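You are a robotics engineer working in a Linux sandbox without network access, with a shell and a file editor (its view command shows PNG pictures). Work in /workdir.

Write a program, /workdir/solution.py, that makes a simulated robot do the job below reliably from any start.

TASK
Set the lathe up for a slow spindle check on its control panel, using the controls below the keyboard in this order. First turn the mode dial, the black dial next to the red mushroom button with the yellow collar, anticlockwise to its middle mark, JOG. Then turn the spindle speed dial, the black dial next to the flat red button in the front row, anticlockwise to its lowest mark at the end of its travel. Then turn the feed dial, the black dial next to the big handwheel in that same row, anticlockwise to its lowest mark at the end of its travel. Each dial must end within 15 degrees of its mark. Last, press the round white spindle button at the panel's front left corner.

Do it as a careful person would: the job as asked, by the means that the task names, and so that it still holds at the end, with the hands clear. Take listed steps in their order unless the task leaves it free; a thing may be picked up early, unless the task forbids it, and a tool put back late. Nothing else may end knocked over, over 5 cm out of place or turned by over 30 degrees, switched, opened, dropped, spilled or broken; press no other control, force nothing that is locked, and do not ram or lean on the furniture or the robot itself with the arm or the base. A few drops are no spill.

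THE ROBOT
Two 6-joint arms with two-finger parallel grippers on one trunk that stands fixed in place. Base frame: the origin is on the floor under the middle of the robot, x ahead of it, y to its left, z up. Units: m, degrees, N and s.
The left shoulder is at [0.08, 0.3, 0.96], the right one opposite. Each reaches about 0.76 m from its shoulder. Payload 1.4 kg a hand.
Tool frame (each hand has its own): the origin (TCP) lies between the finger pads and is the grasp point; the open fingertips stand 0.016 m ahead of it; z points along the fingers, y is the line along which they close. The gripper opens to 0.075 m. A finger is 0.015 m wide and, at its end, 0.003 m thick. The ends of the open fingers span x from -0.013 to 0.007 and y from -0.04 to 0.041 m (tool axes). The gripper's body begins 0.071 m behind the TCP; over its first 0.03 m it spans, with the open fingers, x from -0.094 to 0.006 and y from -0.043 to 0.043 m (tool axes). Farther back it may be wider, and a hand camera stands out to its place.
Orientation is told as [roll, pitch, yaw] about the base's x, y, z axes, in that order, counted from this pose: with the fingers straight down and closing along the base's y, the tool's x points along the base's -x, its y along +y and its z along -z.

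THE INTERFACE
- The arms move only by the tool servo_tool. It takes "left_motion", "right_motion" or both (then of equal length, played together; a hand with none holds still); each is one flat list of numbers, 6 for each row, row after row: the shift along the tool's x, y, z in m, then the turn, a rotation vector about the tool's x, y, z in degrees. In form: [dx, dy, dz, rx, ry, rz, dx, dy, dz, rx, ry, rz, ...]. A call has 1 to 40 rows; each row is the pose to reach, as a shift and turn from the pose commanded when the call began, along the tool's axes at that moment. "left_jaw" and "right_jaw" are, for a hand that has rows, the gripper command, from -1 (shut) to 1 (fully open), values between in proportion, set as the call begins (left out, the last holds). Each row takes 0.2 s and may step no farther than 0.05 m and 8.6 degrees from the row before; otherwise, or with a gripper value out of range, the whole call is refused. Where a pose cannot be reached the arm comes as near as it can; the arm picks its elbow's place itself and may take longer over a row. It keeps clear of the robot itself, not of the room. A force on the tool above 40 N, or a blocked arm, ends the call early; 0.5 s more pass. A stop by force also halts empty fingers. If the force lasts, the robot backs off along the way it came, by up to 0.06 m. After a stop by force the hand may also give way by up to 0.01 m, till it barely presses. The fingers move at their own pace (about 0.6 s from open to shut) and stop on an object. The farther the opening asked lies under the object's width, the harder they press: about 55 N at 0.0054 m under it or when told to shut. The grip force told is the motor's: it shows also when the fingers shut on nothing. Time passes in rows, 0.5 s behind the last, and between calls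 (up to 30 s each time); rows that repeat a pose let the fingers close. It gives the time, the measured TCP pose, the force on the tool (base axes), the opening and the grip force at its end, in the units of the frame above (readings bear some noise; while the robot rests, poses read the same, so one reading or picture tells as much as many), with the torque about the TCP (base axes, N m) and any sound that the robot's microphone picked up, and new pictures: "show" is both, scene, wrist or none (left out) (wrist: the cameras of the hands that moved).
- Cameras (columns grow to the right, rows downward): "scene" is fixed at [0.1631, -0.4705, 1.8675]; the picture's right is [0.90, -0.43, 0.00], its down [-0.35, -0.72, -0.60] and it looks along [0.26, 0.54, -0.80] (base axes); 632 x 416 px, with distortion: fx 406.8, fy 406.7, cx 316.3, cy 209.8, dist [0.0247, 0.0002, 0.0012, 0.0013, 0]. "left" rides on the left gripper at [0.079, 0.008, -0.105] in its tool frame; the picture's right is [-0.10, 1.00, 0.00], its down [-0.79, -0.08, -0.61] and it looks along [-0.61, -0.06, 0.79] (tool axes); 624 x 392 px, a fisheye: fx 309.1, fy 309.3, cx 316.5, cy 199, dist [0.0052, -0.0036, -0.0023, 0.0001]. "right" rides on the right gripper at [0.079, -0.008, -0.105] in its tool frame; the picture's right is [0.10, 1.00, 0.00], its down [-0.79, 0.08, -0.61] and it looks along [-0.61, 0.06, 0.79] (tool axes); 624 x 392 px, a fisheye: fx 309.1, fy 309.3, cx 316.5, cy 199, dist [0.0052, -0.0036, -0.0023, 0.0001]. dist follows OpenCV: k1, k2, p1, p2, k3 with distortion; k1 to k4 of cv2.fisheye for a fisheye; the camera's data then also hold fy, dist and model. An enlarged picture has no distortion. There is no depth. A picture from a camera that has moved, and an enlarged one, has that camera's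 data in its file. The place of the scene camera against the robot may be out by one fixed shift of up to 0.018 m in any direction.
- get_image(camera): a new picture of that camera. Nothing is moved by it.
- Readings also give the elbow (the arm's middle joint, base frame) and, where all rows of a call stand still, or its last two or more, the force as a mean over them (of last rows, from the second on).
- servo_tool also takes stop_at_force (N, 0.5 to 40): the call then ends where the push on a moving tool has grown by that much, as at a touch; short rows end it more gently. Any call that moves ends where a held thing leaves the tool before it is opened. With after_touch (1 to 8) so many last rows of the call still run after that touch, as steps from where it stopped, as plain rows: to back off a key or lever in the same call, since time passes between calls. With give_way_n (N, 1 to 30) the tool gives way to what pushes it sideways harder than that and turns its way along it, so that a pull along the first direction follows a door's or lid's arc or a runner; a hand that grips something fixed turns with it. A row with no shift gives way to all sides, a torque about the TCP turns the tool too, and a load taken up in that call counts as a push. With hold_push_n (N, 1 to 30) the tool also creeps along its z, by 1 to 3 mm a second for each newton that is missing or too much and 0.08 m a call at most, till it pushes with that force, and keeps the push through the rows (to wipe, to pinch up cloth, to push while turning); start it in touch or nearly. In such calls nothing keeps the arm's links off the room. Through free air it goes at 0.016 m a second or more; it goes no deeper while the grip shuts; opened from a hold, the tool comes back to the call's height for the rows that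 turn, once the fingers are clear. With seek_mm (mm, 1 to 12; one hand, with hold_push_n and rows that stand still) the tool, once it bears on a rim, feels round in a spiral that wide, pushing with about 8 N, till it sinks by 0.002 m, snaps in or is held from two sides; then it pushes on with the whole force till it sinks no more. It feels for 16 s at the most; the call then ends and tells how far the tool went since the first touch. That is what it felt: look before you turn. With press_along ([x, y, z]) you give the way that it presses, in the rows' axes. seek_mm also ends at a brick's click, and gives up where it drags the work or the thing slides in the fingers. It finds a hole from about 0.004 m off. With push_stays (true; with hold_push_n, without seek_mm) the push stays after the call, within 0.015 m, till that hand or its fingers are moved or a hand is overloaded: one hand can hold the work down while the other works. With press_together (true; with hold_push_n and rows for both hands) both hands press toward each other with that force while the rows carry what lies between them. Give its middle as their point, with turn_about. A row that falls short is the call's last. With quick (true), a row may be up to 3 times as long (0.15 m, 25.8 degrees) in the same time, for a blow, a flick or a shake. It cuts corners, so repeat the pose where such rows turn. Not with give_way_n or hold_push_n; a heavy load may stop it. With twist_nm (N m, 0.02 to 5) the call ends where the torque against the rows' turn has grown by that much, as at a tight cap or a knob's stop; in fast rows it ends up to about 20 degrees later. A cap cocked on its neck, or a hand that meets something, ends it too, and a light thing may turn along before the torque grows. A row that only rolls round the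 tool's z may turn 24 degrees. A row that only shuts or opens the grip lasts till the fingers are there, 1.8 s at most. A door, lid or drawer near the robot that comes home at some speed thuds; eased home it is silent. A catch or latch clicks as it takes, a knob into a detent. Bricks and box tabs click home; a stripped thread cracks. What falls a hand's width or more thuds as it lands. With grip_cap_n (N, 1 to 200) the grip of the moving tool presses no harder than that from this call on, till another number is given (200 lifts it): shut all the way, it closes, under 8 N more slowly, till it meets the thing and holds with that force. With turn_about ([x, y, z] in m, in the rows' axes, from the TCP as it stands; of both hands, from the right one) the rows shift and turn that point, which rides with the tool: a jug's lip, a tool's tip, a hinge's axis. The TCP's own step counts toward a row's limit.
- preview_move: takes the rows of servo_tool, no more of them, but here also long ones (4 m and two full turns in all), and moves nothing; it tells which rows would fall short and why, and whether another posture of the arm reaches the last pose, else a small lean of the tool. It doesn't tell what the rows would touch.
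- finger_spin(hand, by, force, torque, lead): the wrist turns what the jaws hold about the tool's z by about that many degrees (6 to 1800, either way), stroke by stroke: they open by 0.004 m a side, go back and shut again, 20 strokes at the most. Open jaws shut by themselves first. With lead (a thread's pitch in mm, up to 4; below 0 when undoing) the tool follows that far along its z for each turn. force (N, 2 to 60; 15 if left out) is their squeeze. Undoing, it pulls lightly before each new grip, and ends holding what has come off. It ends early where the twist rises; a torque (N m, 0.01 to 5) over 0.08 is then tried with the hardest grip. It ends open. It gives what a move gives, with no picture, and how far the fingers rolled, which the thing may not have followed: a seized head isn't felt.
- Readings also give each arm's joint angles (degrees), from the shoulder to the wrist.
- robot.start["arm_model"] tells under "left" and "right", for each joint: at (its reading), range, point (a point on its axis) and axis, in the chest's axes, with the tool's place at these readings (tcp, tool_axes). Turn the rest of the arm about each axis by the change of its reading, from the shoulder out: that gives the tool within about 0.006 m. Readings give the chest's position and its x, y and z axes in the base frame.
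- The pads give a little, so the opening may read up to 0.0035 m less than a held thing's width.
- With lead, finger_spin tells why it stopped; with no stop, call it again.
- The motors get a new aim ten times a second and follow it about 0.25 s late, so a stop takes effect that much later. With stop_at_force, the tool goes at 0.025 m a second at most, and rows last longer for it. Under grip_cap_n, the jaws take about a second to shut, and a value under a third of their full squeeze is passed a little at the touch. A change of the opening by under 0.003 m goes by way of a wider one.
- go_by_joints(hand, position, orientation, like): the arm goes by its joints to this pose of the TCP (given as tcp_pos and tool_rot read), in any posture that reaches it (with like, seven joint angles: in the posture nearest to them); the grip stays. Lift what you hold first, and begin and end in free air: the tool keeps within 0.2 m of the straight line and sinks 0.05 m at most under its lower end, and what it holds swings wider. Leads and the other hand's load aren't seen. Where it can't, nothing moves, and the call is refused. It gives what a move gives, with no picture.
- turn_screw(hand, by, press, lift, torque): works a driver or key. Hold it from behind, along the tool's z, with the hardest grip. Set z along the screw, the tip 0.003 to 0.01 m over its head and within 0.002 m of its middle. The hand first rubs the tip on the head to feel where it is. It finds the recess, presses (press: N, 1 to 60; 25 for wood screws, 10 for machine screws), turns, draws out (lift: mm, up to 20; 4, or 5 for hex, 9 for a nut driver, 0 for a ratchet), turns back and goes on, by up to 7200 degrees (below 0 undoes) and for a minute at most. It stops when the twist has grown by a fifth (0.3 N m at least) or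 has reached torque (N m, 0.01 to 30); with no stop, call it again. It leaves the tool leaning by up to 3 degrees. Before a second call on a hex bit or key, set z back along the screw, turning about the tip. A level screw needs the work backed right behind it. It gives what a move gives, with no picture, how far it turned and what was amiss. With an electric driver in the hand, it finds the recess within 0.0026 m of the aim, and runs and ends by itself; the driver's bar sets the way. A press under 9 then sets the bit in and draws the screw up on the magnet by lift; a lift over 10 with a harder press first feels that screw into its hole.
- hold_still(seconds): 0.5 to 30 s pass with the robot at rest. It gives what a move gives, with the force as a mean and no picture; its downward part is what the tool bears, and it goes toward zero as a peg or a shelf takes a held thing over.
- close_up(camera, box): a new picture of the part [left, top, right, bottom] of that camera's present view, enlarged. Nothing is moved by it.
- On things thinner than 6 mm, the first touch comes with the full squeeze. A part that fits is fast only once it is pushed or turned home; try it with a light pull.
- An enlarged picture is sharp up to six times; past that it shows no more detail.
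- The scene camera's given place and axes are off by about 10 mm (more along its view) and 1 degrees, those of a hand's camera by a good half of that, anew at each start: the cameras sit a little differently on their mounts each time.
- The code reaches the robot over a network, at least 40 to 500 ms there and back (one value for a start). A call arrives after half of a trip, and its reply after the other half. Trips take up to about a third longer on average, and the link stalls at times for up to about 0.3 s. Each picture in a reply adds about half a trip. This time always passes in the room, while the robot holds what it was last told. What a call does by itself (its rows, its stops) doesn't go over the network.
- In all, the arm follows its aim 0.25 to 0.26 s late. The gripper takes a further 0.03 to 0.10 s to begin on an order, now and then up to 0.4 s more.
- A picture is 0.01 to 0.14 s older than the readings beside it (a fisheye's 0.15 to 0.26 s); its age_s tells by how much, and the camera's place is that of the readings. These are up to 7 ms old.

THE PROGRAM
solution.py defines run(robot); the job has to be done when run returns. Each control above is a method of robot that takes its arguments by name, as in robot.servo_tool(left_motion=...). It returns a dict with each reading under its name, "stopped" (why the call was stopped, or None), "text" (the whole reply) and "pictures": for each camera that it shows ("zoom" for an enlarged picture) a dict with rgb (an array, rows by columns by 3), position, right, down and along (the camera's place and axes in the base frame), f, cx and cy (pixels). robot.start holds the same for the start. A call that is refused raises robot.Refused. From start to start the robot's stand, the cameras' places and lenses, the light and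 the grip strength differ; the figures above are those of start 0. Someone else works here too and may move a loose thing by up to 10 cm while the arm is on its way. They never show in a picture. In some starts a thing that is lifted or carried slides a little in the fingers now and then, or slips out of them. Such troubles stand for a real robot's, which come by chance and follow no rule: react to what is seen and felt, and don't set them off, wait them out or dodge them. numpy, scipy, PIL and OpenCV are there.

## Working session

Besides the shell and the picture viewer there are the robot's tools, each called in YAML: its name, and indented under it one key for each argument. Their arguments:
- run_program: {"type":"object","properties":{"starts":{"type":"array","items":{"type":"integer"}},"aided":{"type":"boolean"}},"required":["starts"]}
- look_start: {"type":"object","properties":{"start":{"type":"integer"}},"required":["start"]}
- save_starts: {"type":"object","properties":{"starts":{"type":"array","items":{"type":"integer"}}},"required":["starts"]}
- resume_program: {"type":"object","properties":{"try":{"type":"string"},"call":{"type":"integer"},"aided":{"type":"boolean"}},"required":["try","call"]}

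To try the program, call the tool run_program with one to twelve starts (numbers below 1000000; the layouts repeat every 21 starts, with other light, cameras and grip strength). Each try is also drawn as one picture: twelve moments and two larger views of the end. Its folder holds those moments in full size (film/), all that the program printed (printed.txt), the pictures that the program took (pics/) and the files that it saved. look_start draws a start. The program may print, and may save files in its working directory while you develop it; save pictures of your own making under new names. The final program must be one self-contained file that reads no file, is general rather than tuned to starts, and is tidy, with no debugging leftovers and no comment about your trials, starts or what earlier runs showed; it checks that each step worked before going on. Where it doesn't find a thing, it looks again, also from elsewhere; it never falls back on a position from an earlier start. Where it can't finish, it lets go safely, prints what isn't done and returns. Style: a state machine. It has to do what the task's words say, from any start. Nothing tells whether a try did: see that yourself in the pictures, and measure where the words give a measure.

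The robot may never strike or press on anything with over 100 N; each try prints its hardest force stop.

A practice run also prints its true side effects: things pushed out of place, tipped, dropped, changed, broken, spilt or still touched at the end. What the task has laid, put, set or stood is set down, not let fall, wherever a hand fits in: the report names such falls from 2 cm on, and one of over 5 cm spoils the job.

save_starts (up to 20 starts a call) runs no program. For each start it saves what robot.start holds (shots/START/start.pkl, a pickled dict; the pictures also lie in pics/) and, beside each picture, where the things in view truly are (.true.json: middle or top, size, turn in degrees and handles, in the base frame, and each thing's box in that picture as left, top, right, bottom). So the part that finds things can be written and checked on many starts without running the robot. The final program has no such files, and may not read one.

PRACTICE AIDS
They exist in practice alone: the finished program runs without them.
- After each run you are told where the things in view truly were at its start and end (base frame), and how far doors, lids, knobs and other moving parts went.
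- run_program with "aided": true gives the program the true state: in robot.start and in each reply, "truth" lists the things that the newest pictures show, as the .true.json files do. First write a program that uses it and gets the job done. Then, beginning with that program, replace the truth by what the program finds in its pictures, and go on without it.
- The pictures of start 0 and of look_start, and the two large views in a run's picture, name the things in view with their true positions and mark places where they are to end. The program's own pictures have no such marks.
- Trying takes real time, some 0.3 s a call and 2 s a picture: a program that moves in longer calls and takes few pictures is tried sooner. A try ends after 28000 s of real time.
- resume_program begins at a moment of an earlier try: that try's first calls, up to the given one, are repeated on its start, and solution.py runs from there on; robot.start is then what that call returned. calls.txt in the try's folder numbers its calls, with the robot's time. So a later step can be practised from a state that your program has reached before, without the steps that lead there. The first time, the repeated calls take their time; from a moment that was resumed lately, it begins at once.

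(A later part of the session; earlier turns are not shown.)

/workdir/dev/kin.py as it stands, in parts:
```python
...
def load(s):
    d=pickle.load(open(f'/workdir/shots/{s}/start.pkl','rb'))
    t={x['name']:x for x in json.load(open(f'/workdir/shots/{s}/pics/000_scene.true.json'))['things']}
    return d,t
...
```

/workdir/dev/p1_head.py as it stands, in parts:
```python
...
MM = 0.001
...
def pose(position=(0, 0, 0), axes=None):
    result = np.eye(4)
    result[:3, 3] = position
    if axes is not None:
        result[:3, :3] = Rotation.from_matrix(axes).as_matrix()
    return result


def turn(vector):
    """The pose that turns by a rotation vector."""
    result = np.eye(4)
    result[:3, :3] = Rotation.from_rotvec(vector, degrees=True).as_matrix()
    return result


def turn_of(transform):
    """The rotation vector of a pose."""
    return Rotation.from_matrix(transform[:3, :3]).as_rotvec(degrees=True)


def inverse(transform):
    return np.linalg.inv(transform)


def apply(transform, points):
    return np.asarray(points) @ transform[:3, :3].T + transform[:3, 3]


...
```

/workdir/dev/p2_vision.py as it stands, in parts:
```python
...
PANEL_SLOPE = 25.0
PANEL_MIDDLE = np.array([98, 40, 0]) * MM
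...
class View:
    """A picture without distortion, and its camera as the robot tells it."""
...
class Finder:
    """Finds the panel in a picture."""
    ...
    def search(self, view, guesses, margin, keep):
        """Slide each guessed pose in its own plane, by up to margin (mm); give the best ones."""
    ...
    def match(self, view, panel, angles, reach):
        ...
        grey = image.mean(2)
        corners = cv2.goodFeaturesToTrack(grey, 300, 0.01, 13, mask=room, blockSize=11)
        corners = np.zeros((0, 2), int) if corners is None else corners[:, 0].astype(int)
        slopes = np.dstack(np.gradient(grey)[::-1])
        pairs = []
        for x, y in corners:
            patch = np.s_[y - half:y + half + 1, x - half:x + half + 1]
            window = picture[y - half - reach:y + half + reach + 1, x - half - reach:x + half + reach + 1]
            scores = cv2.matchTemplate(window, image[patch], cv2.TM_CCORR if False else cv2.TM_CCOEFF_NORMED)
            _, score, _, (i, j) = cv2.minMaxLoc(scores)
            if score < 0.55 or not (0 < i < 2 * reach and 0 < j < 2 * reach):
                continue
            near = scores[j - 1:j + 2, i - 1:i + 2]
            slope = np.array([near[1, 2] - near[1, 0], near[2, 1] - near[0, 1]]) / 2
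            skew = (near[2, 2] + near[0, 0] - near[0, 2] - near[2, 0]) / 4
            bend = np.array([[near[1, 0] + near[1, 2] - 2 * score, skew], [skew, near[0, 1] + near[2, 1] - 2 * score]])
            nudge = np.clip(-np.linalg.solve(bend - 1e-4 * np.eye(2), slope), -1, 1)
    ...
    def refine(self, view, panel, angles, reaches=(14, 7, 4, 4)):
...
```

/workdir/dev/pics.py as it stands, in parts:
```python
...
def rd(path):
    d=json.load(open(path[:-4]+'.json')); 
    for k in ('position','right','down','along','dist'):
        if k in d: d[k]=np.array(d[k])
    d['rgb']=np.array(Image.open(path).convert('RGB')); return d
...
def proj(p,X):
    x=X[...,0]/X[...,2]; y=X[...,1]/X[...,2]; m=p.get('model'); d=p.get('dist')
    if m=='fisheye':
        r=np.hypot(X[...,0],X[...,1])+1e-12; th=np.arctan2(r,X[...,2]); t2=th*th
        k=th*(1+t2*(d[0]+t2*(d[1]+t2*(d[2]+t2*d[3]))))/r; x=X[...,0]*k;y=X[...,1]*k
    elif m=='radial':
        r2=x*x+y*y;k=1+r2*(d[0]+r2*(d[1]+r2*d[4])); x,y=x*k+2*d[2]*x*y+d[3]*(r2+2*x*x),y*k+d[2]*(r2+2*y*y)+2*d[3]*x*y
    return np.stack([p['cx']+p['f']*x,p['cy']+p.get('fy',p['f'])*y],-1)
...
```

```bash
cd /workdir; cat dev/kin.py; cat dev/lib0.py; cat dev/an2.py; cat dev/pics.py; cat dev/reach.py; cat dev/mont.py
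```

```text
import numpy as np, pickle, json
from scipy.spatial.transform import Rotation as Rot
from scipy.optimize import least_squares
J=[0,1,3,4,5,6]
def rot(ax,deg):
    return Rot.from_rotvec(np.asarray(ax,float)/np.linalg.norm(ax)*np.radians(deg)).as_matrix()
class Arm:
    def __init__(s,start,side):
        m=start['arm_model'][side]
        s.at=np.array(m['at'])[J]; s.rng=np.array(m['range'])[J]
        s.pt=np.array(m['point'])[J]+np.array(start['chest position']); s.ax=np.array(m['axis'])[J]
        s.ax/=np.linalg.norm(s.ax,axis=1)[:,None]
        s.tcp=np.array(m['tcp'])+np.array(start['chest position'])
        R=np.array(m['tool_axes']).T
        u,_,v=np.linalg.svd(R); s.R=u@v
    def fk(s,q,jac=False):
        R=np.eye(3); t=np.zeros(3); P=[];A=[]
        for i in range(6):
            a=s.ax[i]; th=np.radians(q[i]-s.at[i])
            K=np.array([[0,-a[2],a[1]],[a[2],0,-a[0]],[-a[1],a[0],0]])
            r=np.eye(3)+np.sin(th)*K+(1-np.cos(th))*K@K
            P.append(R@s.pt[i]+t);A.append(R@a)
            t=t+R@(s.pt[i]-r@s.pt[i]); R=R@r
        p=R@s.tcp+t
        if jac:
            P=np.array(P);A=np.array(A)
            return p,R@s.R,np.vstack([np.cross(A,p-P).T,A.T]),P
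        return p,R@s.R
    def ik(s,p,R,q0=None,it=40):
        q=np.array(s.at if q0 is None else q0,float)
        lo=s.rng[:,0].copy(); lo[2]=15
        for k in range(it):
            pp,RR,Jm,_=s.fk(q,True)
            e=np.r_[p-pp,0.2*Rot.from_matrix(R@RR.T).as_rotvec()]
            if np.linalg.norm(e)<1e-5: break
            Jm[3:]*=0.2
            dq=np.degrees(np.linalg.solve(Jm.T@Jm+1e-5*np.eye(6),Jm.T@e))
            dq*=min(1,20/np.abs(dq).max())
            q=np.clip(q+dq,lo,s.rng[:,1])
        return q,np.linalg.norm(e)
def load(s):
    d=pickle.load(open(f'/workdir/shots/{s}/start.pkl','rb'))
    t={x['name']:x for x in json.load(open(f'/workdir/shots/{s}/pics/000_scene.true.json'))['things']}
    return d,t
tilt,yaw=np.radians(25),np.radians(14.3)
N=np.array([-np.sin(tilt)*np.cos(yaw),-np.sin(tilt)*np.sin(yaw),np.cos(tilt)])
U=np.array([np.sin(yaw),-np.cos(yaw),0]); V=np.cross(N,U)
PR=np.c_[U,V,N]
def tool(phi,alpha):
    # phi: blade direction clockwise from up-slope; alpha: lean from the dial axis
    b=np.sin(np.radians(phi))*U+np.cos(np.radians(phi))*V
    z=-N*np.cos(np.radians(alpha))+b*np.sin(np.radians(alpha))
    y=np.cross(N,b)
    return np.c_[np.cross(y,z),y,z]
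import numpy as np, json, pickle
from scipy.spatial.transform import Rotation as Rot
tilt,yaw=np.radians(25),np.radians(14.3)
N=np.array([-np.sin(tilt)*np.cos(yaw),-np.sin(tilt)*np.sin(yaw),np.cos(tilt)])
U=np.array([np.sin(yaw),-np.cos(yaw),0]); V=np.cross(N,U)
R0=np.diag([-1.,1,-1])
def tool(phi,alpha):
    b=np.sin(np.radians(phi))*U+np.cos(np.radians(phi))*V
    z=-N*np.cos(np.radians(alpha))+b*np.sin(np.radians(alpha))
    y=np.cross(N,b)
    return np.c_[np.cross(y,z),y,z]
def rpy(r): return Rot.from_euler('xyz',r,degrees=True).as_matrix()@R0
class X:
    def __init__(s,robot):
        s.r=robot; s.last=robot.start; s.log=[]; s.n=0
        s.cmd={h:s.pose(h) for h in ('left','right')}
    def pose(s,h): return np.array(s.last[h+'_tcp_pos']),rpy(s.last[h+'_tool_rot'])
    def rec(s,tag,r):
        if 'left_tcp_pos' in r or 'right_tcp_pos' in r: s.last={**s.last,**r}
        s.log.append((tag,{k:v for k,v in r.items() if k not in('pictures','truth')},{h:s.cmd[h] for h in s.cmd},{c:{k:v for k,v in p.items()} for c,p in r.get('pictures',{}).items()}))
        return r
    def save(s): pickle.dump(s.log,open('log.pkl','wb'))
    def path(s,h,poses,tag='',**kw):
        p0,R0_=s.cmd[h]; rows=[]
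        for p,R in poses: rows+=list(R0_.T@(p-p0))+list(np.degrees(Rot.from_matrix(R0_.T@R).as_rotvec()))
        r=s.r.servo_tool(**{h+'_motion':[float(x) for x in rows]},**kw)
        s.cmd[h]=poses[-1]; s.rec(tag,r)
        p,R=s.pose(h)
        print(tag,'t',r['time'],'err',np.round((p-s.cmd[h][0])*1000,1),np.round(np.degrees(Rot.from_matrix(R@s.cmd[h][1].T).as_rotvec()),1),'F',r[h+'_ft_force'],'M',r[h+'_moment'],'q',r[h+'_joint angles'],'w',r[h+'_gripper_width'],r[h+'_grasp_force'],r['stopped'])
        extra=[l for l in r['text'].split('\n') if not l.startswith(('left_','right_','time','chest'))]
        if extra: print('   ',extra)
        return r
    def go(s,h,p,R,tag='',step=0.03,ang=6,hold=1,**kw):
        p0,Ra=s.cmd[h]; w=Rot.from_matrix(Ra.T@R).as_rotvec()
        n=int(max(1,np.ceil(np.linalg.norm(p-p0)/step),np.ceil(np.degrees(np.linalg.norm(w))/ang)))
        poses=[(p0+(p-p0)*k/n,Ra@Rot.from_rotvec(w*k/n).as_matrix()) for k in range(1,n+1)]
        return s.path(h,poses+[poses[-1]]*hold,tag,**kw)
    def settle(s,h,p,R,tag='',n=2,**kw):
        for k in range(n):
            pm,Rm=s.pose(h); pc,Rc=s.cmd[h]
            r=s.go(h,pc+(p-pm),R@Rm.T@Rc,tag+'_s%d'%k,step=0.01,ang=2,**(kw if k==n-1 else {}))
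        return r
    def zoom(s,cam,box,tag=''):
        return s.rec(tag,s.r.close_up(camera=cam,box=[int(x) for x in box]))
    def zoom_at(s,p,w,tag=''):
        P=s.r.start['pictures']['scene']
        d=np.array(p)-P['position']; z=d@P['along']
        c=np.array([P['cx']+P['f']*(d@P['right'])/z,P['cy']+P['f']*(d@P['down'])/z])
        w=w*P['f']/z
        return s.zoom('scene',[max(0,c[0]-w),max(0,c[1]-w*.66),min(631,c[0]+w),min(415,c[1]+w*.66)],tag)
import sys
exec(open('p1_head.py').read()+open('p2_vision.py').read())
import kin,pickle
np.set_printoptions(suppress=True,linewidth=200,precision=1,floatmode='fixed')
F=Finder()
log=pickle.load(open(sys.argv[1]+'/log.pkl','rb')); d,t=kin.load(int(sys.argv[1].split('start')[1])); h=sys.argv[2]
A=kin.Arm(d,h)
true=pose(t['mode dial']['pivot'],kin.PR)
s=1 if h=='left' else -1
tcp_c=inverse(pose([0.079,0.008*s,-0.105],np.c_[[-0.10*s,1,0],[-0.79,-0.08*s,-0.61],[-0.61,-0.06*s,0.79]]))
ang=dict(mode=60,speed=60,feed=0)
rows=[]
for tag,r,cmd,pics in log:
    if h+'_tcp_pos' in r: last=r
    if 'zoom' not in pics or pics['zoom']['position'][2]>1.5: continue
    v=View(pics['zoom']); g=inverse(v.camera)@true
    gs=[g@pose(PANEL_MIDDLE+hh*MM*Z)@turn([a,b,c])@pose(-PANEL_MIDDLE) for hh in(-30,-15,0,15,30) for a in(-4,0,4) for b in(-4,0,4) for c in (-4,0,4)]
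    fit=F.find(v,gs,40,ang)
    T=true@inverse(fit.panel)@tcp_c; Rd=v.camera@tcp_c; C=pose(*cmd[h])
    qt=A.ik(T[:3,3],T[:3,:3],np.array(last[h+'_joint angles'])[kin.J])[0]; qc=A.ik(C[:3,3],C[:3,:3])[0]; qr=np.array(last[h+'_joint angles'])[kin.J]
    P=lambda T:apply(inverse(true),T[:3,3])/MM
    print(tag,r.get('time',last['time']),fit.count,round(fit.share,2),'cmd',P(C),'read',P(Rd),'true',P(T),'rot',turn_of(inverse(Rd)@T),'qc',qc,'qr-qc',qr-qc,'qt-qr',qt-qr)
import json,numpy as np,cv2
from PIL import Image
def rd(path):
    d=json.load(open(path[:-4]+'.json')); 
    for k in ('position','right','down','along','dist'):
        if k in d: d[k]=np.array(d[k])
    d['rgb']=np.array(Image.open(path).convert('RGB')); return d
def camR(p):
    R=np.c_[p['right'],p['down'],p['along']]; u,_,v=np.linalg.svd(R); return u@v
def proj(p,X):
    x=X[...,0]/X[...,2]; y=X[...,1]/X[...,2]; m=p.get('model'); d=p.get('dist')
    if m=='fisheye':
        r=np.hypot(X[...,0],X[...,1])+1e-12; th=np.arctan2(r,X[...,2]); t2=th*th
        k=th*(1+t2*(d[0]+t2*(d[1]+t2*(d[2]+t2*d[3]))))/r; x=X[...,0]*k;y=X[...,1]*k
    elif m=='radial':
        r2=x*x+y*y;k=1+r2*(d[0]+r2*(d[1]+r2*d[4])); x,y=x*k+2*d[2]*x*y+d[3]*(r2+2*x*x),y*k+d[2]*(r2+2*y*y)+2*d[3]*x*y
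    return np.stack([p['cx']+p['f']*x,p['cy']+p.get('fy',p['f'])*y],-1)
def ortho(p,R,t,box,res,h=0):
    u=np.arange(box[0],box[1],res);v=np.arange(box[3],box[2],-res)
    G=np.stack(list(np.meshgrid(u,v))+[np.full((len(v),len(u)),h)],-1)
    X=G@R.T+t; q=proj(p,X).astype(np.float32); q[X[...,2]<0.01]=-10
    return cv2.remap(p['rgb'],q[...,0],q[...,1],cv2.INTER_CUBIC), (q[...,0]>1)&(q[...,0]<p['rgb'].shape[1]-2)&(q[...,1]>1)&(q[...,1]<p['rgb'].shape[0]-2)
from kin import *
d,t=load(0)
o=np.array(t['mode dial']['pivot'])
for n,x in t.items():
    print(n,np.round(PR.T@(np.array(x['centre'])-o)*1000), np.round(PR.T@(np.array(x['handles'][0])-o)*1000) if 'handles' in x else '', np.round(PR.T@(np.array(x['pivot'])-o)*1000) if 'pivot' in x else '')
for s in range(3):
    d,t=load(s)
    for n in ['mode dial','spindle speed dial','feed dial','spindle button']:
        for side in ['left','right']:
            A=Arm(d,side); out=[]
            for phi in [90,60,30,0,-30,-60,-90]:
                best=None
                for al in range(0,80,3):
                    q,e=A.ik(np.array(t[n]['handles'][0]),tool(phi,al),it=30)
                    if e<1e-4 and q[2]>28: best=al;break
                out.append(best)
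            print(s,n,side,out)
import sys
from PIL import Image
out=sys.argv[1]; cols=int(sys.argv[2]); fs=sys.argv[3:]
ims=[Image.open(f).convert('RGB') for f in fs]
w=max(i.width for i in ims);h=max(i.height for i in ims)
W=Image.new('RGB',(w*cols,h*((len(ims)+cols-1)//cols)))
for k,i in enumerate(ims): W.paste(i,((k%cols)*w,(k//cols)*h))
W.save(out)
```

View /workdir/dev/ortho.png

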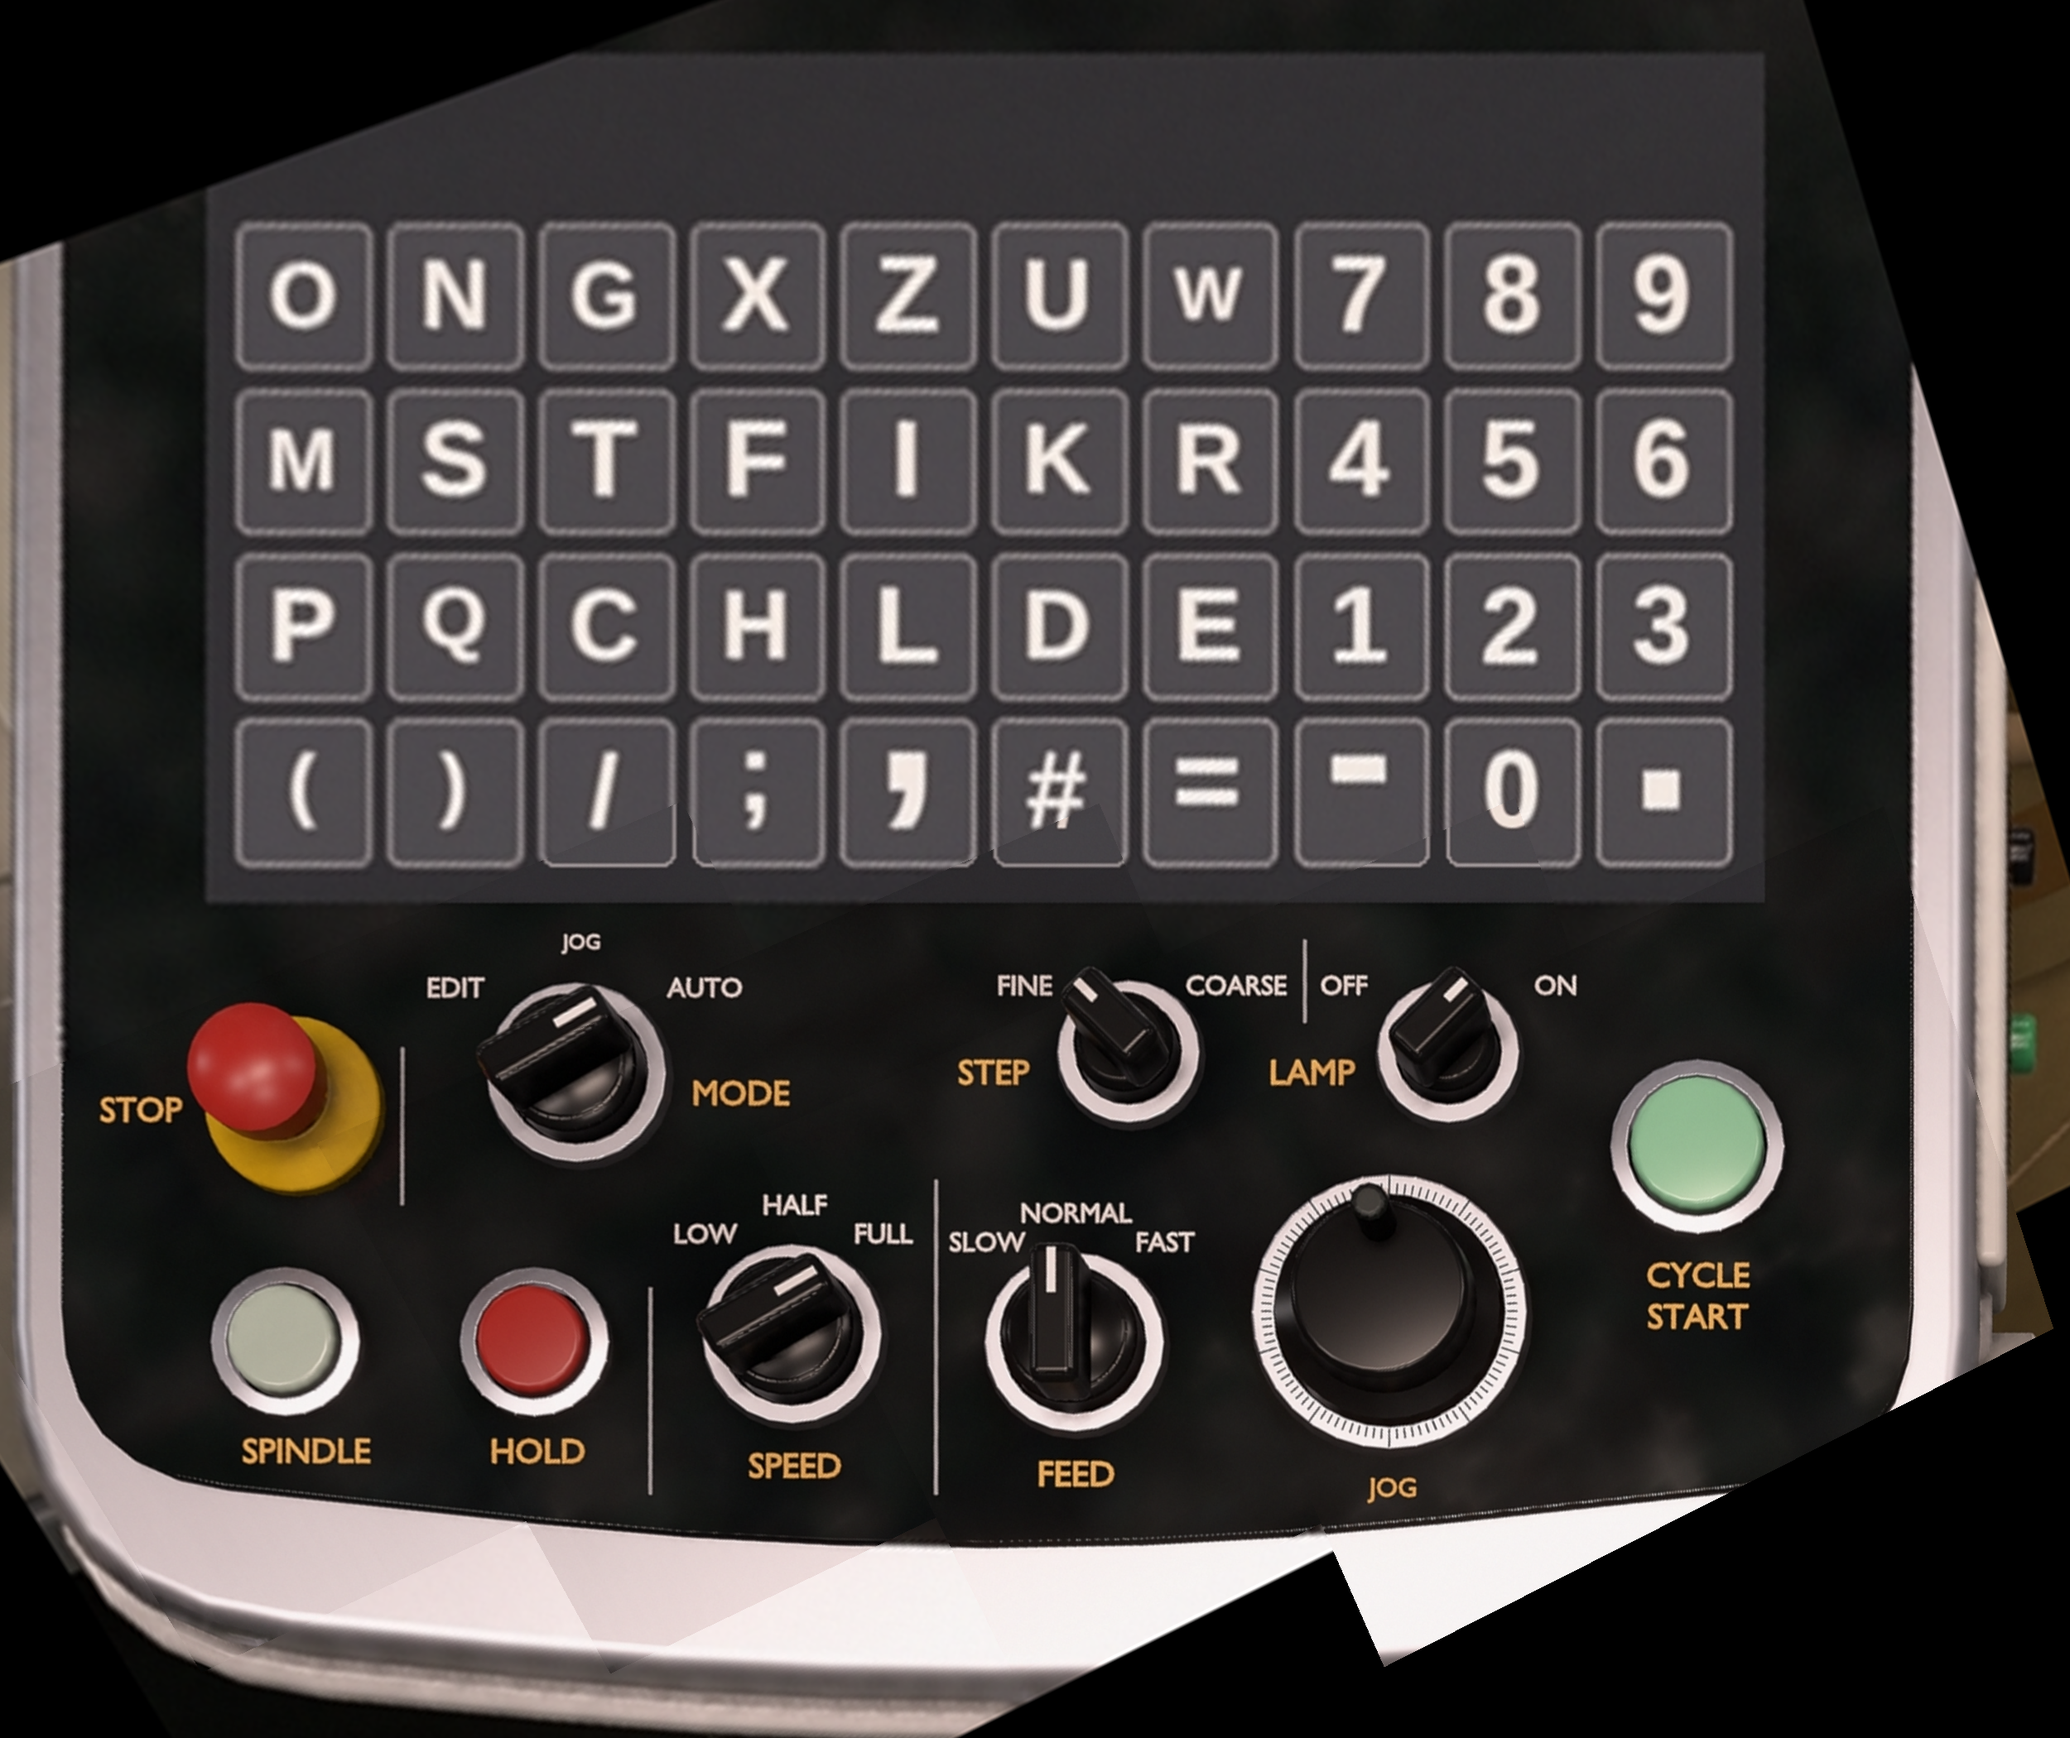

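```bash
cd /workdir; python3 dev/mont.py dev/m0.png 3 $(for s in 0 1 2 3 6 17 20 27 29; do echo shots/$s/pics/000_scene.png; done); cat dev/e3.py dev/e4.py; cat dev/t1.py; ls runs/005_start14 runs/005_start14/pics | head -80
```

```text
def run(robot):
    t={x['name']:x for x in robot.start['truth']}
    x=X(robot)
    o=np.array(t['mode dial']['pivot'])
    B=[140,0,490,260]
    def fr(phi,back,up,al=56):
        b=np.sin(np.radians(phi))*U+np.cos(np.radians(phi))*V
        return o+up*N-back*b,tool(phi,al)
    try:
        h='left'
        x.go(h,np.array([0.40,0.3,1.05]),rpy([0,-35,0]),'up')
        x.go(h,np.array([0.45,0.25,1.24]),rpy([0,-60,-10]),'up2')
        def S(tag,pr,**kw):
            x.go(h,*pr,tag,hold=4,**kw); x.zoom(h,B,tag)
        S('a',fr(35,.03,.09))
        S('shut',fr(35,.03,.09),left_jaw=-1)
        S('open',fr(35,.03,.09),left_jaw=1)
        S('far',fr(50,.18,.11))
        S('near60',fr(60,.0,.07))
        S('far',fr(50,.18,.11))
        S('near60slow',fr(60,.0,.07),step=0.008,ang=2)
        S('farslow',fr(50,.18,.11),step=0.008,ang=2)
        S('near30',fr(30,.0,.07))
        S('near0',fr(0,.0,.07),step=0.008,ang=3)
        S('near30',fr(30,.0,.07),step=0.008,ang=3)
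        S('near60',fr(60,.0,.07),step=0.008,ang=3)
        S('steep',fr(45,.15,.12,35))
        S('steep2',fr(45,.2,.12,20))
        S('near30',fr(30,.0,.07))
    finally:
        x.save()
def run(robot):
    x=X(robot)
    x.rec('start',robot.start)
    B=[140,0,490,260]
    try:
        h='left'
        x.zoom(h,B,'now')
        x.rec('still',robot.hold_still(seconds=1)); x.zoom(h,B,'1s')
        x.rec('still',robot.hold_still(seconds=3)); x.zoom(h,B,'4s')
        p,R=x.cmd[h]
        for d in (10,30,0,-20,0):
            x.go(h,p+d*0.001*N,R,'n',hold=4,step=0.005); x.zoom(h,B,'n%d'%d)
        x.go(h,p,R,'n',hold=4,left_jaw=1); x.zoom(h,B,'open')
    finally:
        x.save()
exec(open('p1_head.py').read()+open('p2_vision.py').read())
import pics,kin,time,pickle
from PIL import Image
np.set_printoptions(suppress=True,linewidth=200,precision=2)
F=Finder()
def undist(p,f=340,cy=319.7):
    if 'dist' not in p: return p
    xs,ys=np.meshgrid(np.arange(624),np.arange(624)); q=pics.proj(p,np.dstack([(xs-322)/f,(ys-cy)/f,np.ones(xs.shape)])).astype(np.float32)
    d={k:v for k,v in p.items() if k not in('dist','model','fy')}; d.update(rgb=cv2.remap(p['rgb'],q,None,cv2.INTER_CUBIC),f=f,cx=322,cy=cy); return d
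ang=dict(mode=60,speed=60,feed=0)
if __name__=='__main__':
  true=pose([0.6345,0.066,1.137],kin.PR)
  out=[]
  for n in ['007_left','010_left','011_zoom','015_left','019_left','024_left','025_zoom','027_left','028_zoom']:
    v=View(undist(pics.rd(f'/workdir/runs/005_start14/pics/{n}.png')))
    g=inverse(v.camera)@true; t=time.time()
    gs=[g@pose(PANEL_MIDDLE+h*MM*Z)@turn([a,b,c])@pose(-PANEL_MIDDLE) for h in(-30,-15,0,15,30) for a in(-4,0,4) for b in(-4,0,4) for c in (-4,0,4)]
    fit=F.find(v,gs,60,ang)
    camt=true@inverse(fit.panel)
    tcp_c=inverse(pose([0.079,0.008,-0.105],np.c_[[-0.10,1,0],[-0.79,-0.08,-0.61],[-0.61,-0.06,0.79]]))
    print(n,fit.count,round(fit.share,2),fit.spread,'cam err',(camt[:3,3]-v.camera[:3,3])/MM,'tcp err',((camt@tcp_c)[:3,3]-(v.camera@tcp_c)[:3,3])/MM,'rot',turn_of(camt@inverse(v.camera)),round(time.time()-t,1))
    im,k=F.drawing.render(v.lens,fit.panel,v.size,ang)
    if n in('011_zoom','025_zoom','027_left','028_zoom'): out.append(np.hstack([v.rgb[:330],im[:330],(v.rgb[:330]+im[:330])/2]))
  Image.fromarray(np.vstack(out).astype(np.uint8)).save('a.png')
runs/005_start14:
calls.txt
film
film.png
log.pkl
pics
printed.txt
solution.py

runs/005_start14/pics:
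000_left.json
000_left.png
000_right.json
000_right.png
000_scene.json
000_scene.png
001_zoom.json
001_zoom.png
002_zoom.json
002_zoom.png
003_zoom.json
003_zoom.png
004_zoom.json
004_zoom.png
005_zoom.json
005_zoom.png
007_left.json
007_left.png
007_scene.json
007_scene.png
008_left.json
008_left.png
008_scene.json
008_scene.png
010_left.json
010_left.png
010_scene.json
010_scene.png
011_zoom.json
011_zoom.png
015_left.json
015_left.png
015_scene.json
015_scene.png
019_left.json
019_left.png
019_scene.json
019_scene.png
024_left.json
024_left.png
024_scene.json
024_scene.png
025_zoom.json
025_zoom.png
026_zoom.json
026_zoom.png
027_left.json
027_left.png
028_zoom.json
028_zoom.png
029_zoom.json
029_zoom.png
```

View /workdir/dev/m0.png

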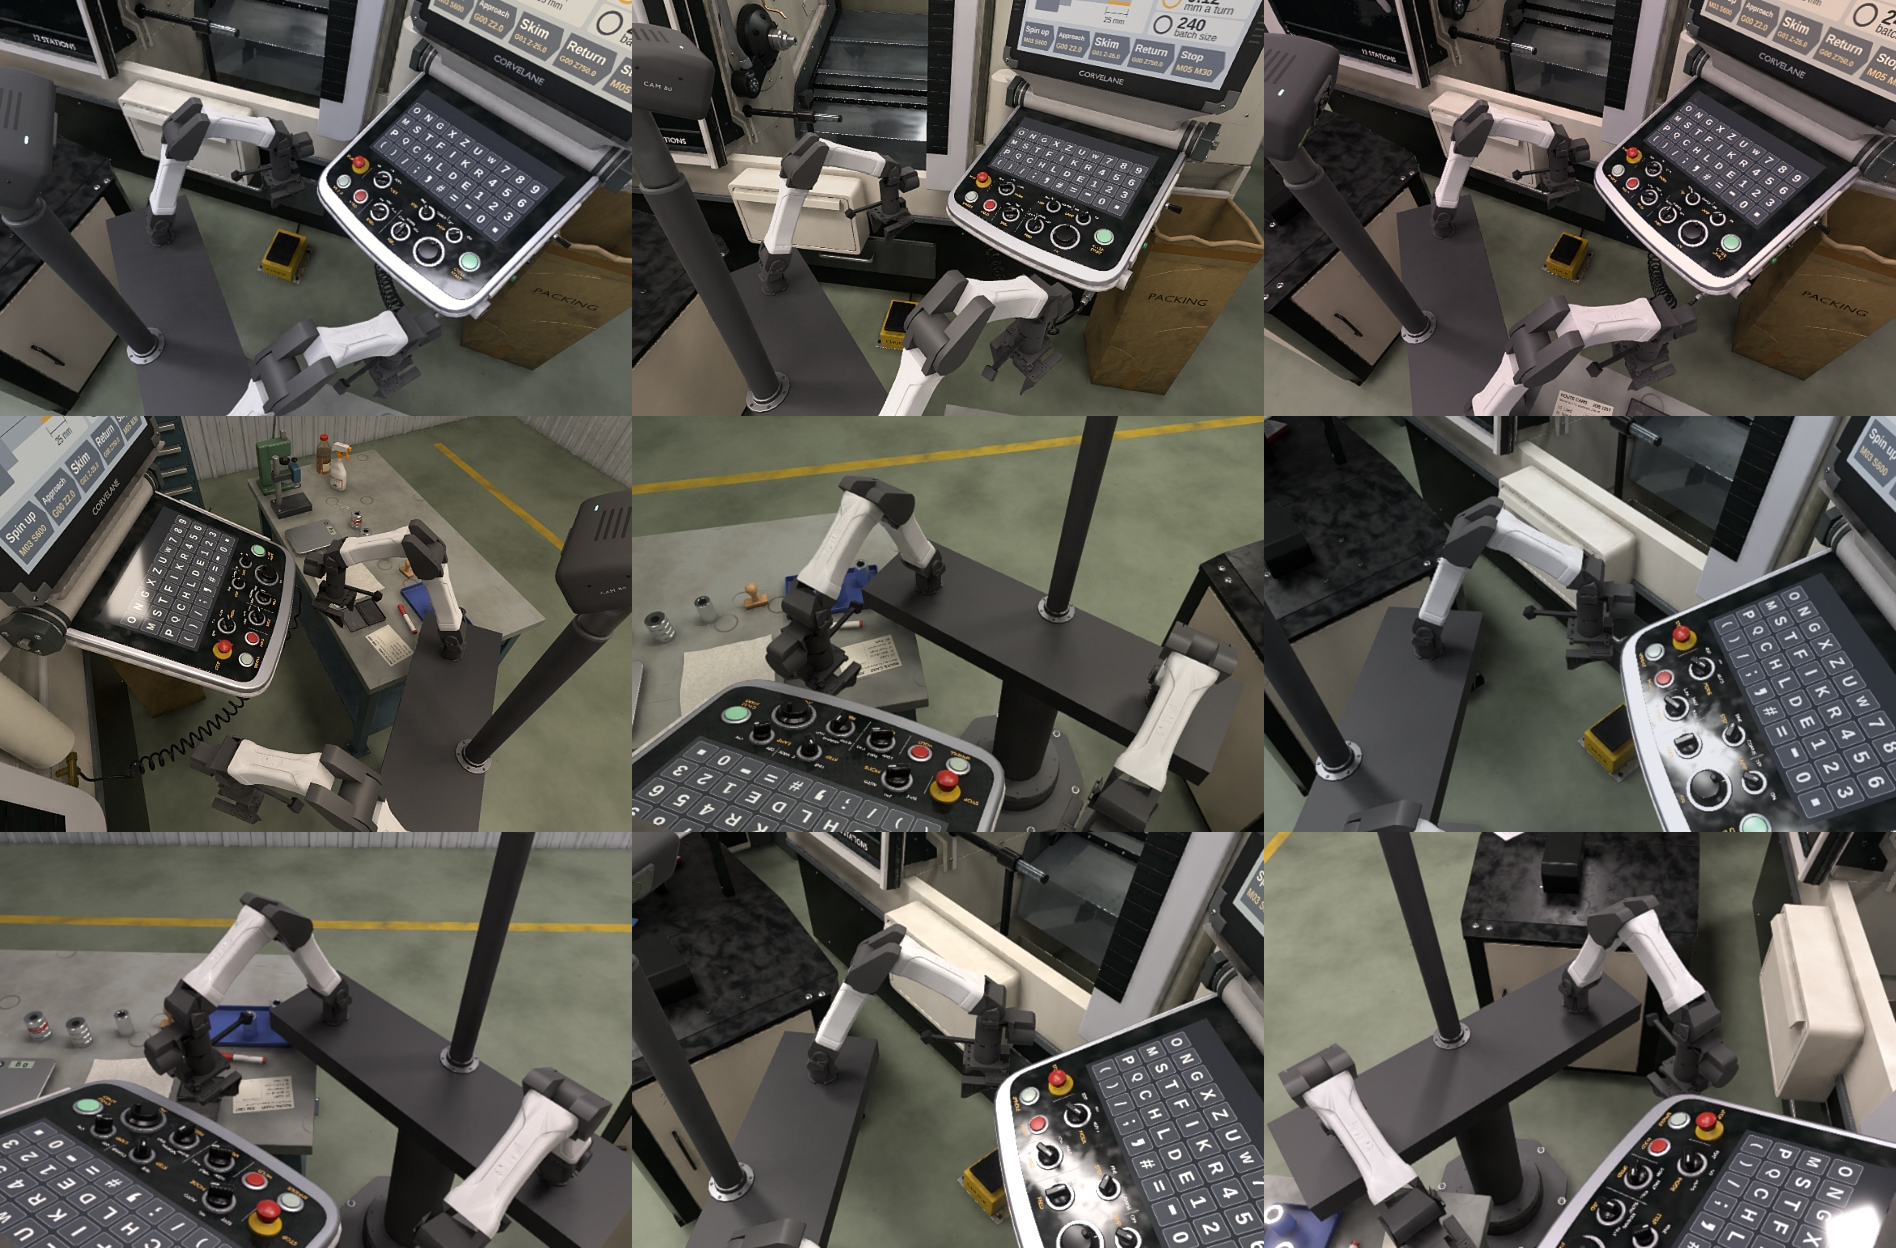

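```bash
cd /workdir/dev; sed -i 's/cv2.TM_CCORR if False else cv2.TM_CCOEFF_NORMED/cv2.TM_CCOEFF_NORMED/' p2_vision.py
cat > t3.py <<'EOF'
exec(open('p1_head.py').read()+open('p2_vision.py').read())
import pics,kin,time,pickle,sys
np.set_printoptions(suppress=True,linewidth=200,precision=1,floatmode='fixed')
F=Finder()
def undist(p):
    h,w=p['rgb'].shape[:2]
    xs,ys=np.meshgrid(np.arange(w),np.arange(h)); q=pics.proj(p,np.dstack([(xs-p['cx'])/p['f'],(ys-p['cy'])/p['f'],np.ones(xs.shape)])).astype(np.float32)
    d={k:v for k,v in p.items() if k not in('dist','model','fy')}; d.update(rgb=cv2.remap(p['rgb'],q,None,cv2.INTER_CUBIC)); return d
def standing(middle,yaw):
    return pose(middle)@turn((yaw-90)*Z)@turn(PANEL_SLOPE*X)@pose(-PANEL_MIDDLE)
for s in range(int(sys.argv[1]),int(sys.argv[2])):
    d,t=kin.load(s); true=pose(t['mode dial']['pivot'],kin.PR)
    v=View(undist(pics.rd(f'/workdir/shots/{s}/pics/000_scene.png')))
    t0=time.time()
    gs=[inverse(v.camera)@standing((0.65,0,z),yaw) for z in np.arange(0.95,1.36,0.025) for yaw in range(-40,41,4)]
    c=F.search(v,gs,300,4); t1=time.time()
    out=[]
    for g in c[:1]:
        e=inverse(true)@v.camera@g
        out.append((apply(e,PANEL_MIDDLE)-PANEL_MIDDLE)/MM); out.append(turn_of(e))
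    fits=[F.refine(v,g,{},(8,5,4)) for g in c]
    fit=max(fits,key=lambda f:f.count); e=inverse(true)@v.camera@fit.panel
    print(s,*out,[(f.count,round(f.share,2)) for f in fits],(apply(e,PANEL_MIDDLE)-PANEL_MIDDLE)/MM,turn_of(e),round(t1-t0,1),round(time.time()-t1,1),flush=True)
EOF
(OMP_NUM_THREADS=1 python3 t3.py 0 20 > /tmp/a.txt &  OMP_NUM_THREADS=1 python3 t3.py 20 40 > /tmp/b.txt; wait); cat /tmp/a.txt /tmp/b.txt
```

```text
0 [-16.9 -13.1  -5.2] [-0.0 -1.0 -2.1] [(58, 0.98), (59, 0.98), (58, 0.98), (59, 0.98)] [-14.2 -14.2  -2.1] [-1.3  0.7 -0.3] 7.8 1.0
1 [ 1.7 -5.2  6.5] [-0.0 -1.0 -2.1] [(46, 1.0), (46, 1.0), (47, 1.0), (46, 1.0)] [-2.2  1.0 -5.5] [-0.6  0.5 -1.1] 7.8 0.8
2 [-4.1 17.9 12.5] [-0.0 -1.0 -2.1] [(52, 1.0), (52, 1.0), (51, 1.0), (52, 1.0)] [-3.7 17.4 12.9] [-0.1  0.3 -0.3] 7.6 0.9
3 [-16.6  13.4  -6.4] [-0.0  0.7  1.5] [(39, 0.87), (38, 0.86), (38, 0.86), (39, 0.87)] [-14.1  13.1 -10.3] [ 0.1  0.5 -0.1] 7.5 0.8
4 [-14.2  -8.3   3.8] [-0.0  0.7  1.5] [(50, 1.0), (50, 1.0), (51, 1.0), (50, 1.0)] [-14.9  -7.8   4.6] [-0.6  1.7  0.3] 7.3 0.8
5 [  5.3 -13.3  11.7] [-0.0  0.7  1.5] [(24, 0.83), (24, 0.83), (24, 0.83), (23, 0.79)] [12.1 -6.4  2.9] [-0.1  0.1 -0.4] 7.4 0.7
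6 [-4.0 10.9 38.8] [-0.0  0.7  1.5] [(65, 0.98), (65, 0.98), (65, 0.98), (65, 0.98)] [ 3.4 -3.3 21.8] [-1.1 -0.5  0.8] 7.2 0.9
7 [-7.9  1.0 49.0] [-0.0  0.7  1.5] [(24, 0.67), (23, 0.66), (24, 0.69), (23, 0.68)] [10.0  5.3 30.4] [ 0.8 -0.4 -0.0] 7.3 0.7
8 [-16.0   8.7  34.6] [-0.0  0.7  1.5] [(35, 0.73), (35, 0.73), (33, 0.7), (35, 0.73)] [-5.4 10.8 19.7] [ 0.6 -0.8  0.3] 7.3 0.8
9 [ 24.8 -10.0  18.2] [-0.0 -1.0 -2.1] [(46, 1.0), (45, 1.0), (46, 1.0), (45, 1.0)] [24.3 -9.4 15.7] [ 0.3 -0.6 -0.6] 7.3 0.8
10 [-17.4   0.6   3.8] [-0.0  0.7  1.5] [(54, 1.0), (53, 1.0), (53, 1.0), (53, 1.0)] [-13.8  -1.1  11.0] [0.1 0.2 0.7] 7.3 0.8
11 [28.4  4.7 13.1] [-0.0 -1.0 -2.1] [(45, 0.98), (44, 0.98), (45, 0.98), (45, 1.0)] [21.6  8.6  2.1] [-0.0 -0.7 -0.4] 7.4 0.8
12 [16.4  5.3 18.0] [-0.0 -1.0 -2.1] [(47, 0.98), (48, 0.98), (47, 0.98), (48, 0.98)] [16.2  5.9 17.1] [ 0.3 -0.3 -0.5] 7.4 0.8
13 [ -7.7 -13.8   6.3] [-0.0 -1.0 -2.1] [(43, 1.0), (46, 1.0), (45, 1.0), (45, 1.0)] [-12.1  -3.5 -12.1] [-0.2  0.3 -0.6] 7.7 0.8
14 [-4.2  4.5 11.8] [0.0 0.7 1.5] [(75, 0.96), (75, 0.96), (77, 0.99), (76, 0.96)] [-7.0  9.6  3.5] [ 0.0 -0.6 -0.2] 7.4 1.0
15 [ 26.1  -4.6 -15.8] [-0.0 -1.0 -2.1] [(47, 0.98), (47, 0.98), (47, 0.98), (47, 0.98)] [ 28.1  -3.5 -15.9] [-1.0 -0.5 -0.4] 7.7 0.9
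16 [17.0 -1.0 11.5] [-0.0  0.7  1.5] [(40, 0.83), (41, 0.85), (41, 0.84), (41, 0.85)] [17.9 -0.9  9.8] [-0.4 -0.3  0.1] 7.9 0.8
17 [-13.4  12.2  12.4] [-0.0 -1.0 -2.1] [(86, 0.85), (86, 0.84), (86, 0.88), (84, 0.84)] [-17.0  14.1   2.9] [-0.8  0.0 -1.3] 7.6 1.2
18 [-21.8   2.6  34.7] [-0.0  0.7  1.5] [(25, 0.86), (25, 0.86), (25, 0.86), (25, 0.83)] [ 5.5  8.5 16.1] [-0.4 -0.9 -0.1] 7.9 0.8
19 [-10.2   7.3  11.9] [-0.0  0.7  1.5] [(44, 1.0), (45, 1.0), (44, 1.0), (45, 1.0)] [-11.9   9.5   8.1] [ 0.3 -0.1  0.0] 8.2 0.8
20 [-7.6 33.0 34.5] [-0.0  0.7  1.5] [(66, 0.99), (66, 0.99), (66, 1.0), (66, 0.99)] [ 3.0 21.5 20.0] [-0.4  0.1  0.1] 7.7 1.1
21 [ 2.0  0.4 16.1] [-0.0  0.7  1.5] [(23, 0.66), (23, 0.66), (23, 0.66), (23, 0.66)] [ 3.6  2.6 12.1] [ 0.4  0.4 -0.1] 7.4 0.7
22 [-5.5  3.9  3.6] [-0.0  0.7  1.5] [(79, 1.0), (80, 1.0), (79, 1.0), (82, 1.0)] [-0.0  3.6 -2.2] [-0.6  0.3  0.4] 7.3 1.1
23 [-1.4 13.6 11.8] [-0.0  0.7  1.5] [(47, 1.0), (47, 1.0), (47, 1.0), (46, 1.0)] [-1.3 12.0 16.3] [-0.3  0.6  0.1] 7.3 0.8
24 [-15.7  -1.5  39.0] [-0.0  0.7  1.5] [(26, 0.68), (26, 0.68), (26, 0.68), (26, 0.68)] [ 1.6  0.7 21.2] [-0.7 -0.5  0.7] 7.3 0.7
25 [ -8.6  -3.7 -19.0] [0.0 0.7 1.5] [(29, 0.94), (29, 0.94), (29, 0.94), (29, 0.94)] [-17.6  -3.7 -14.7] [ 0.1  0.6 -0.5] 7.4 0.6
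26 [29.1 -3.6 11.4] [-0.0  0.7  1.5] [(52, 1.0), (50, 1.0), (53, 1.0), (52, 1.0)] [23.8 -3.0  5.9] [-0.8 -0.7  0.6] 7.5 0.8
27 [ 10.3   6.5 -29.4] [-0.0  0.7  1.5] [(72, 0.82), (72, 0.82), (72, 0.82), (71, 0.82)] [ 17.6   5.1 -14.4] [-0.2 -0.8  0.3] 7.5 1.1
28 [11.0  3.5  6.7] [-0.0 -1.0 -2.1] [(50, 1.0), (50, 1.0), (50, 1.0), (50, 1.0)] [9.1 6.7 1.4] [ 0.1 -0.2 -0.7] 7.4 0.8
29 [-10.1  -9.2 -10.8] [-0.0  0.7  1.5] [(48, 0.94), (48, 0.94), (48, 0.94), (48, 0.94)] [-1.2 -0.5  6.4] [ 0.6 -0.3  0.0] 7.6 0.8
30 [ 7.8 -1.0 -6.7] [-0.0  0.7  1.5] [(43, 1.0), (42, 1.0), (43, 1.0), (43, 1.0)] [ 8.7 -2.8 -3.3] [-0.0 -0.2  0.2] 7.6 0.8
31 [-26.9   7.8 -18.7] [-0.0  0.7  1.5] [(47, 1.0), (47, 1.0), (46, 1.0), (47, 1.0)] [-27.1   5.0 -14.5] [-0.3  0.3  0.8] 7.2 0.8
32 [ -1.5   6.0 -10.9] [-0.0  0.7  1.5] [(78, 1.0), (78, 1.0), (78, 1.0), (78, 1.0)] [ 7.2  6.9 -2.1] [ 0.6 -0.7  0.1] 7.6 1.1
33 [-25.4   4.2  -6.2] [-0.0  0.7  1.5] [(46, 1.0), (45, 1.0), (44, 1.0), (45, 1.0)] [-25.0   3.6  -6.4] [-0.4  0.4  0.3] 8.1 0.8
34 [-2.5  4.0  3.6] [-0.0  0.7  1.5] [(52, 1.0), (52, 1.0), (52, 1.0), (52, 1.0)] [-2.9  2.6  6.5] [ 1.0 -0.1  1.1] 8.0 0.8
35 [-4.7  2.9 12.5] [-0.0 -1.0 -2.1] [(42, 1.0), (42, 1.0), (42, 1.0), (42, 1.0)] [-15.7  11.0  -4.3] [-0.2  1.0 -0.5] 7.8 0.8
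36 [6.5 1.3 3.5] [-0.0  0.7  1.5] [(60, 0.95), (58, 0.94), (56, 0.93), (56, 0.93)] [4.7 2.2 4.5] [ 0.2 -1.3 -0.2] 8.2 1.0
37 [-1.3 10.6 11.8] [-0.0  0.7  1.5] [(33, 0.7), (32, 0.7), (31, 0.69), (31, 0.69)] [ 1.9 12.0  6.3] [-0.4 -0.0  0.9] 8.0 0.9
38 [ 13.1  21.4 -11.1] [-0.0  0.7  1.5] [(44, 0.66), (45, 0.66), (43, 0.65), (43, 0.65)] [17.4 22.4 -0.3] [ 0.8 -0.6 -0.5] 8.1 1.0
39 [-24.5  -9.5  34.7] [-0.0  0.7  1.5] [(26, 0.81), (26, 0.81), (26, 0.81), (25, 0.81)] [-13.1  -3.4  24.9] [-1.1 -0.7  0.8] 7.9 0.7
```

```bash
cd /workdir; ls runs/006_start14/pics | grep png | tr '\n' ' '; python3 dev/mont.py dev/m0.png 3 runs/005_start14/pics/{008_left,010_left,011_zoom,025_zoom,026_zoom,028_zoom}.png; cat runs/005_start14/pics/011_zoom.json; cat runs/005_start14/pics/010_left.json; cat runs/005_start14/calls.txt | cut -c1-200
```

```text
000_left.png 000_right.png 000_scene.png 005_zoom.png 006_zoom.png 007_zoom.png 009_zoom.png 011_zoom.png 014_zoom.png 016_zoom.png 018_zoom.png 021_zoom.png 023_zoom.png 025_zoom.png 027_zoom.png 030_zoom.png 032_zoom.png 034_zoom.png 037_zoom.png 039_zoom.png 041_zoom.png 044_zoom.png 046_zoom.png 048_zoom.png 051_zoom.png 053_zoom.png 055_zoom.png 058_zoom.png 060_zoom.png 062_zoom.png 065_zoom.png {"position": [0.3977, 0.1427, 1.233], "right": [0.2477, 0.9369, 0.2466], "down": [-0.3274, -0.1587, 0.9315], "along": [0.9118, -0.3115, 0.2674], "f": 340.5, "cx": 322.0, "cy": 319.7, "age_s": 0.227}{"position": [0.3964, 0.1435, 1.2387], "right": [0.2423, 0.9401, 0.24], "down": [-0.3488, -0.1464, 0.9257], "along": [0.9054, -0.3079, 0.2925], "f": 309.1, "cx": 316.5, "cy": 199.0, "fy": 309.3, "dist": [0.0052, -0.0036, -0.0023, 0.0001], "model": "fisheye", "age_s": 0.24}1 0.2 s close_up
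2 0.3 s close_up
3 0.5 s close_up
4 0.7 s close_up
5 0.8 s close_up
6 2.9 s servo_tool
7 5.3 s servo_tool
8 7.3 s servo_tool
9 8.2 s servo_tool
10 9.0 s servo_tool
11 9.2 s close_up
12 10.9 s servo_tool
13 14.9 s servo_tool
14 16.4 s servo_tool
15 18.5 s servo_tool
16 22.4 s servo_tool
17 23.8 s servo_tool
18 25.9 s servo_tool
19 28.0 s servo_tool
20 31.8 s servo_tool
21 33.0 s servo_tool
22 33.2 s close_up
23 33.4 s close_up
24 36.1 s servo_tool
25 36.2 s close_up
26 36.4 s close_up
```

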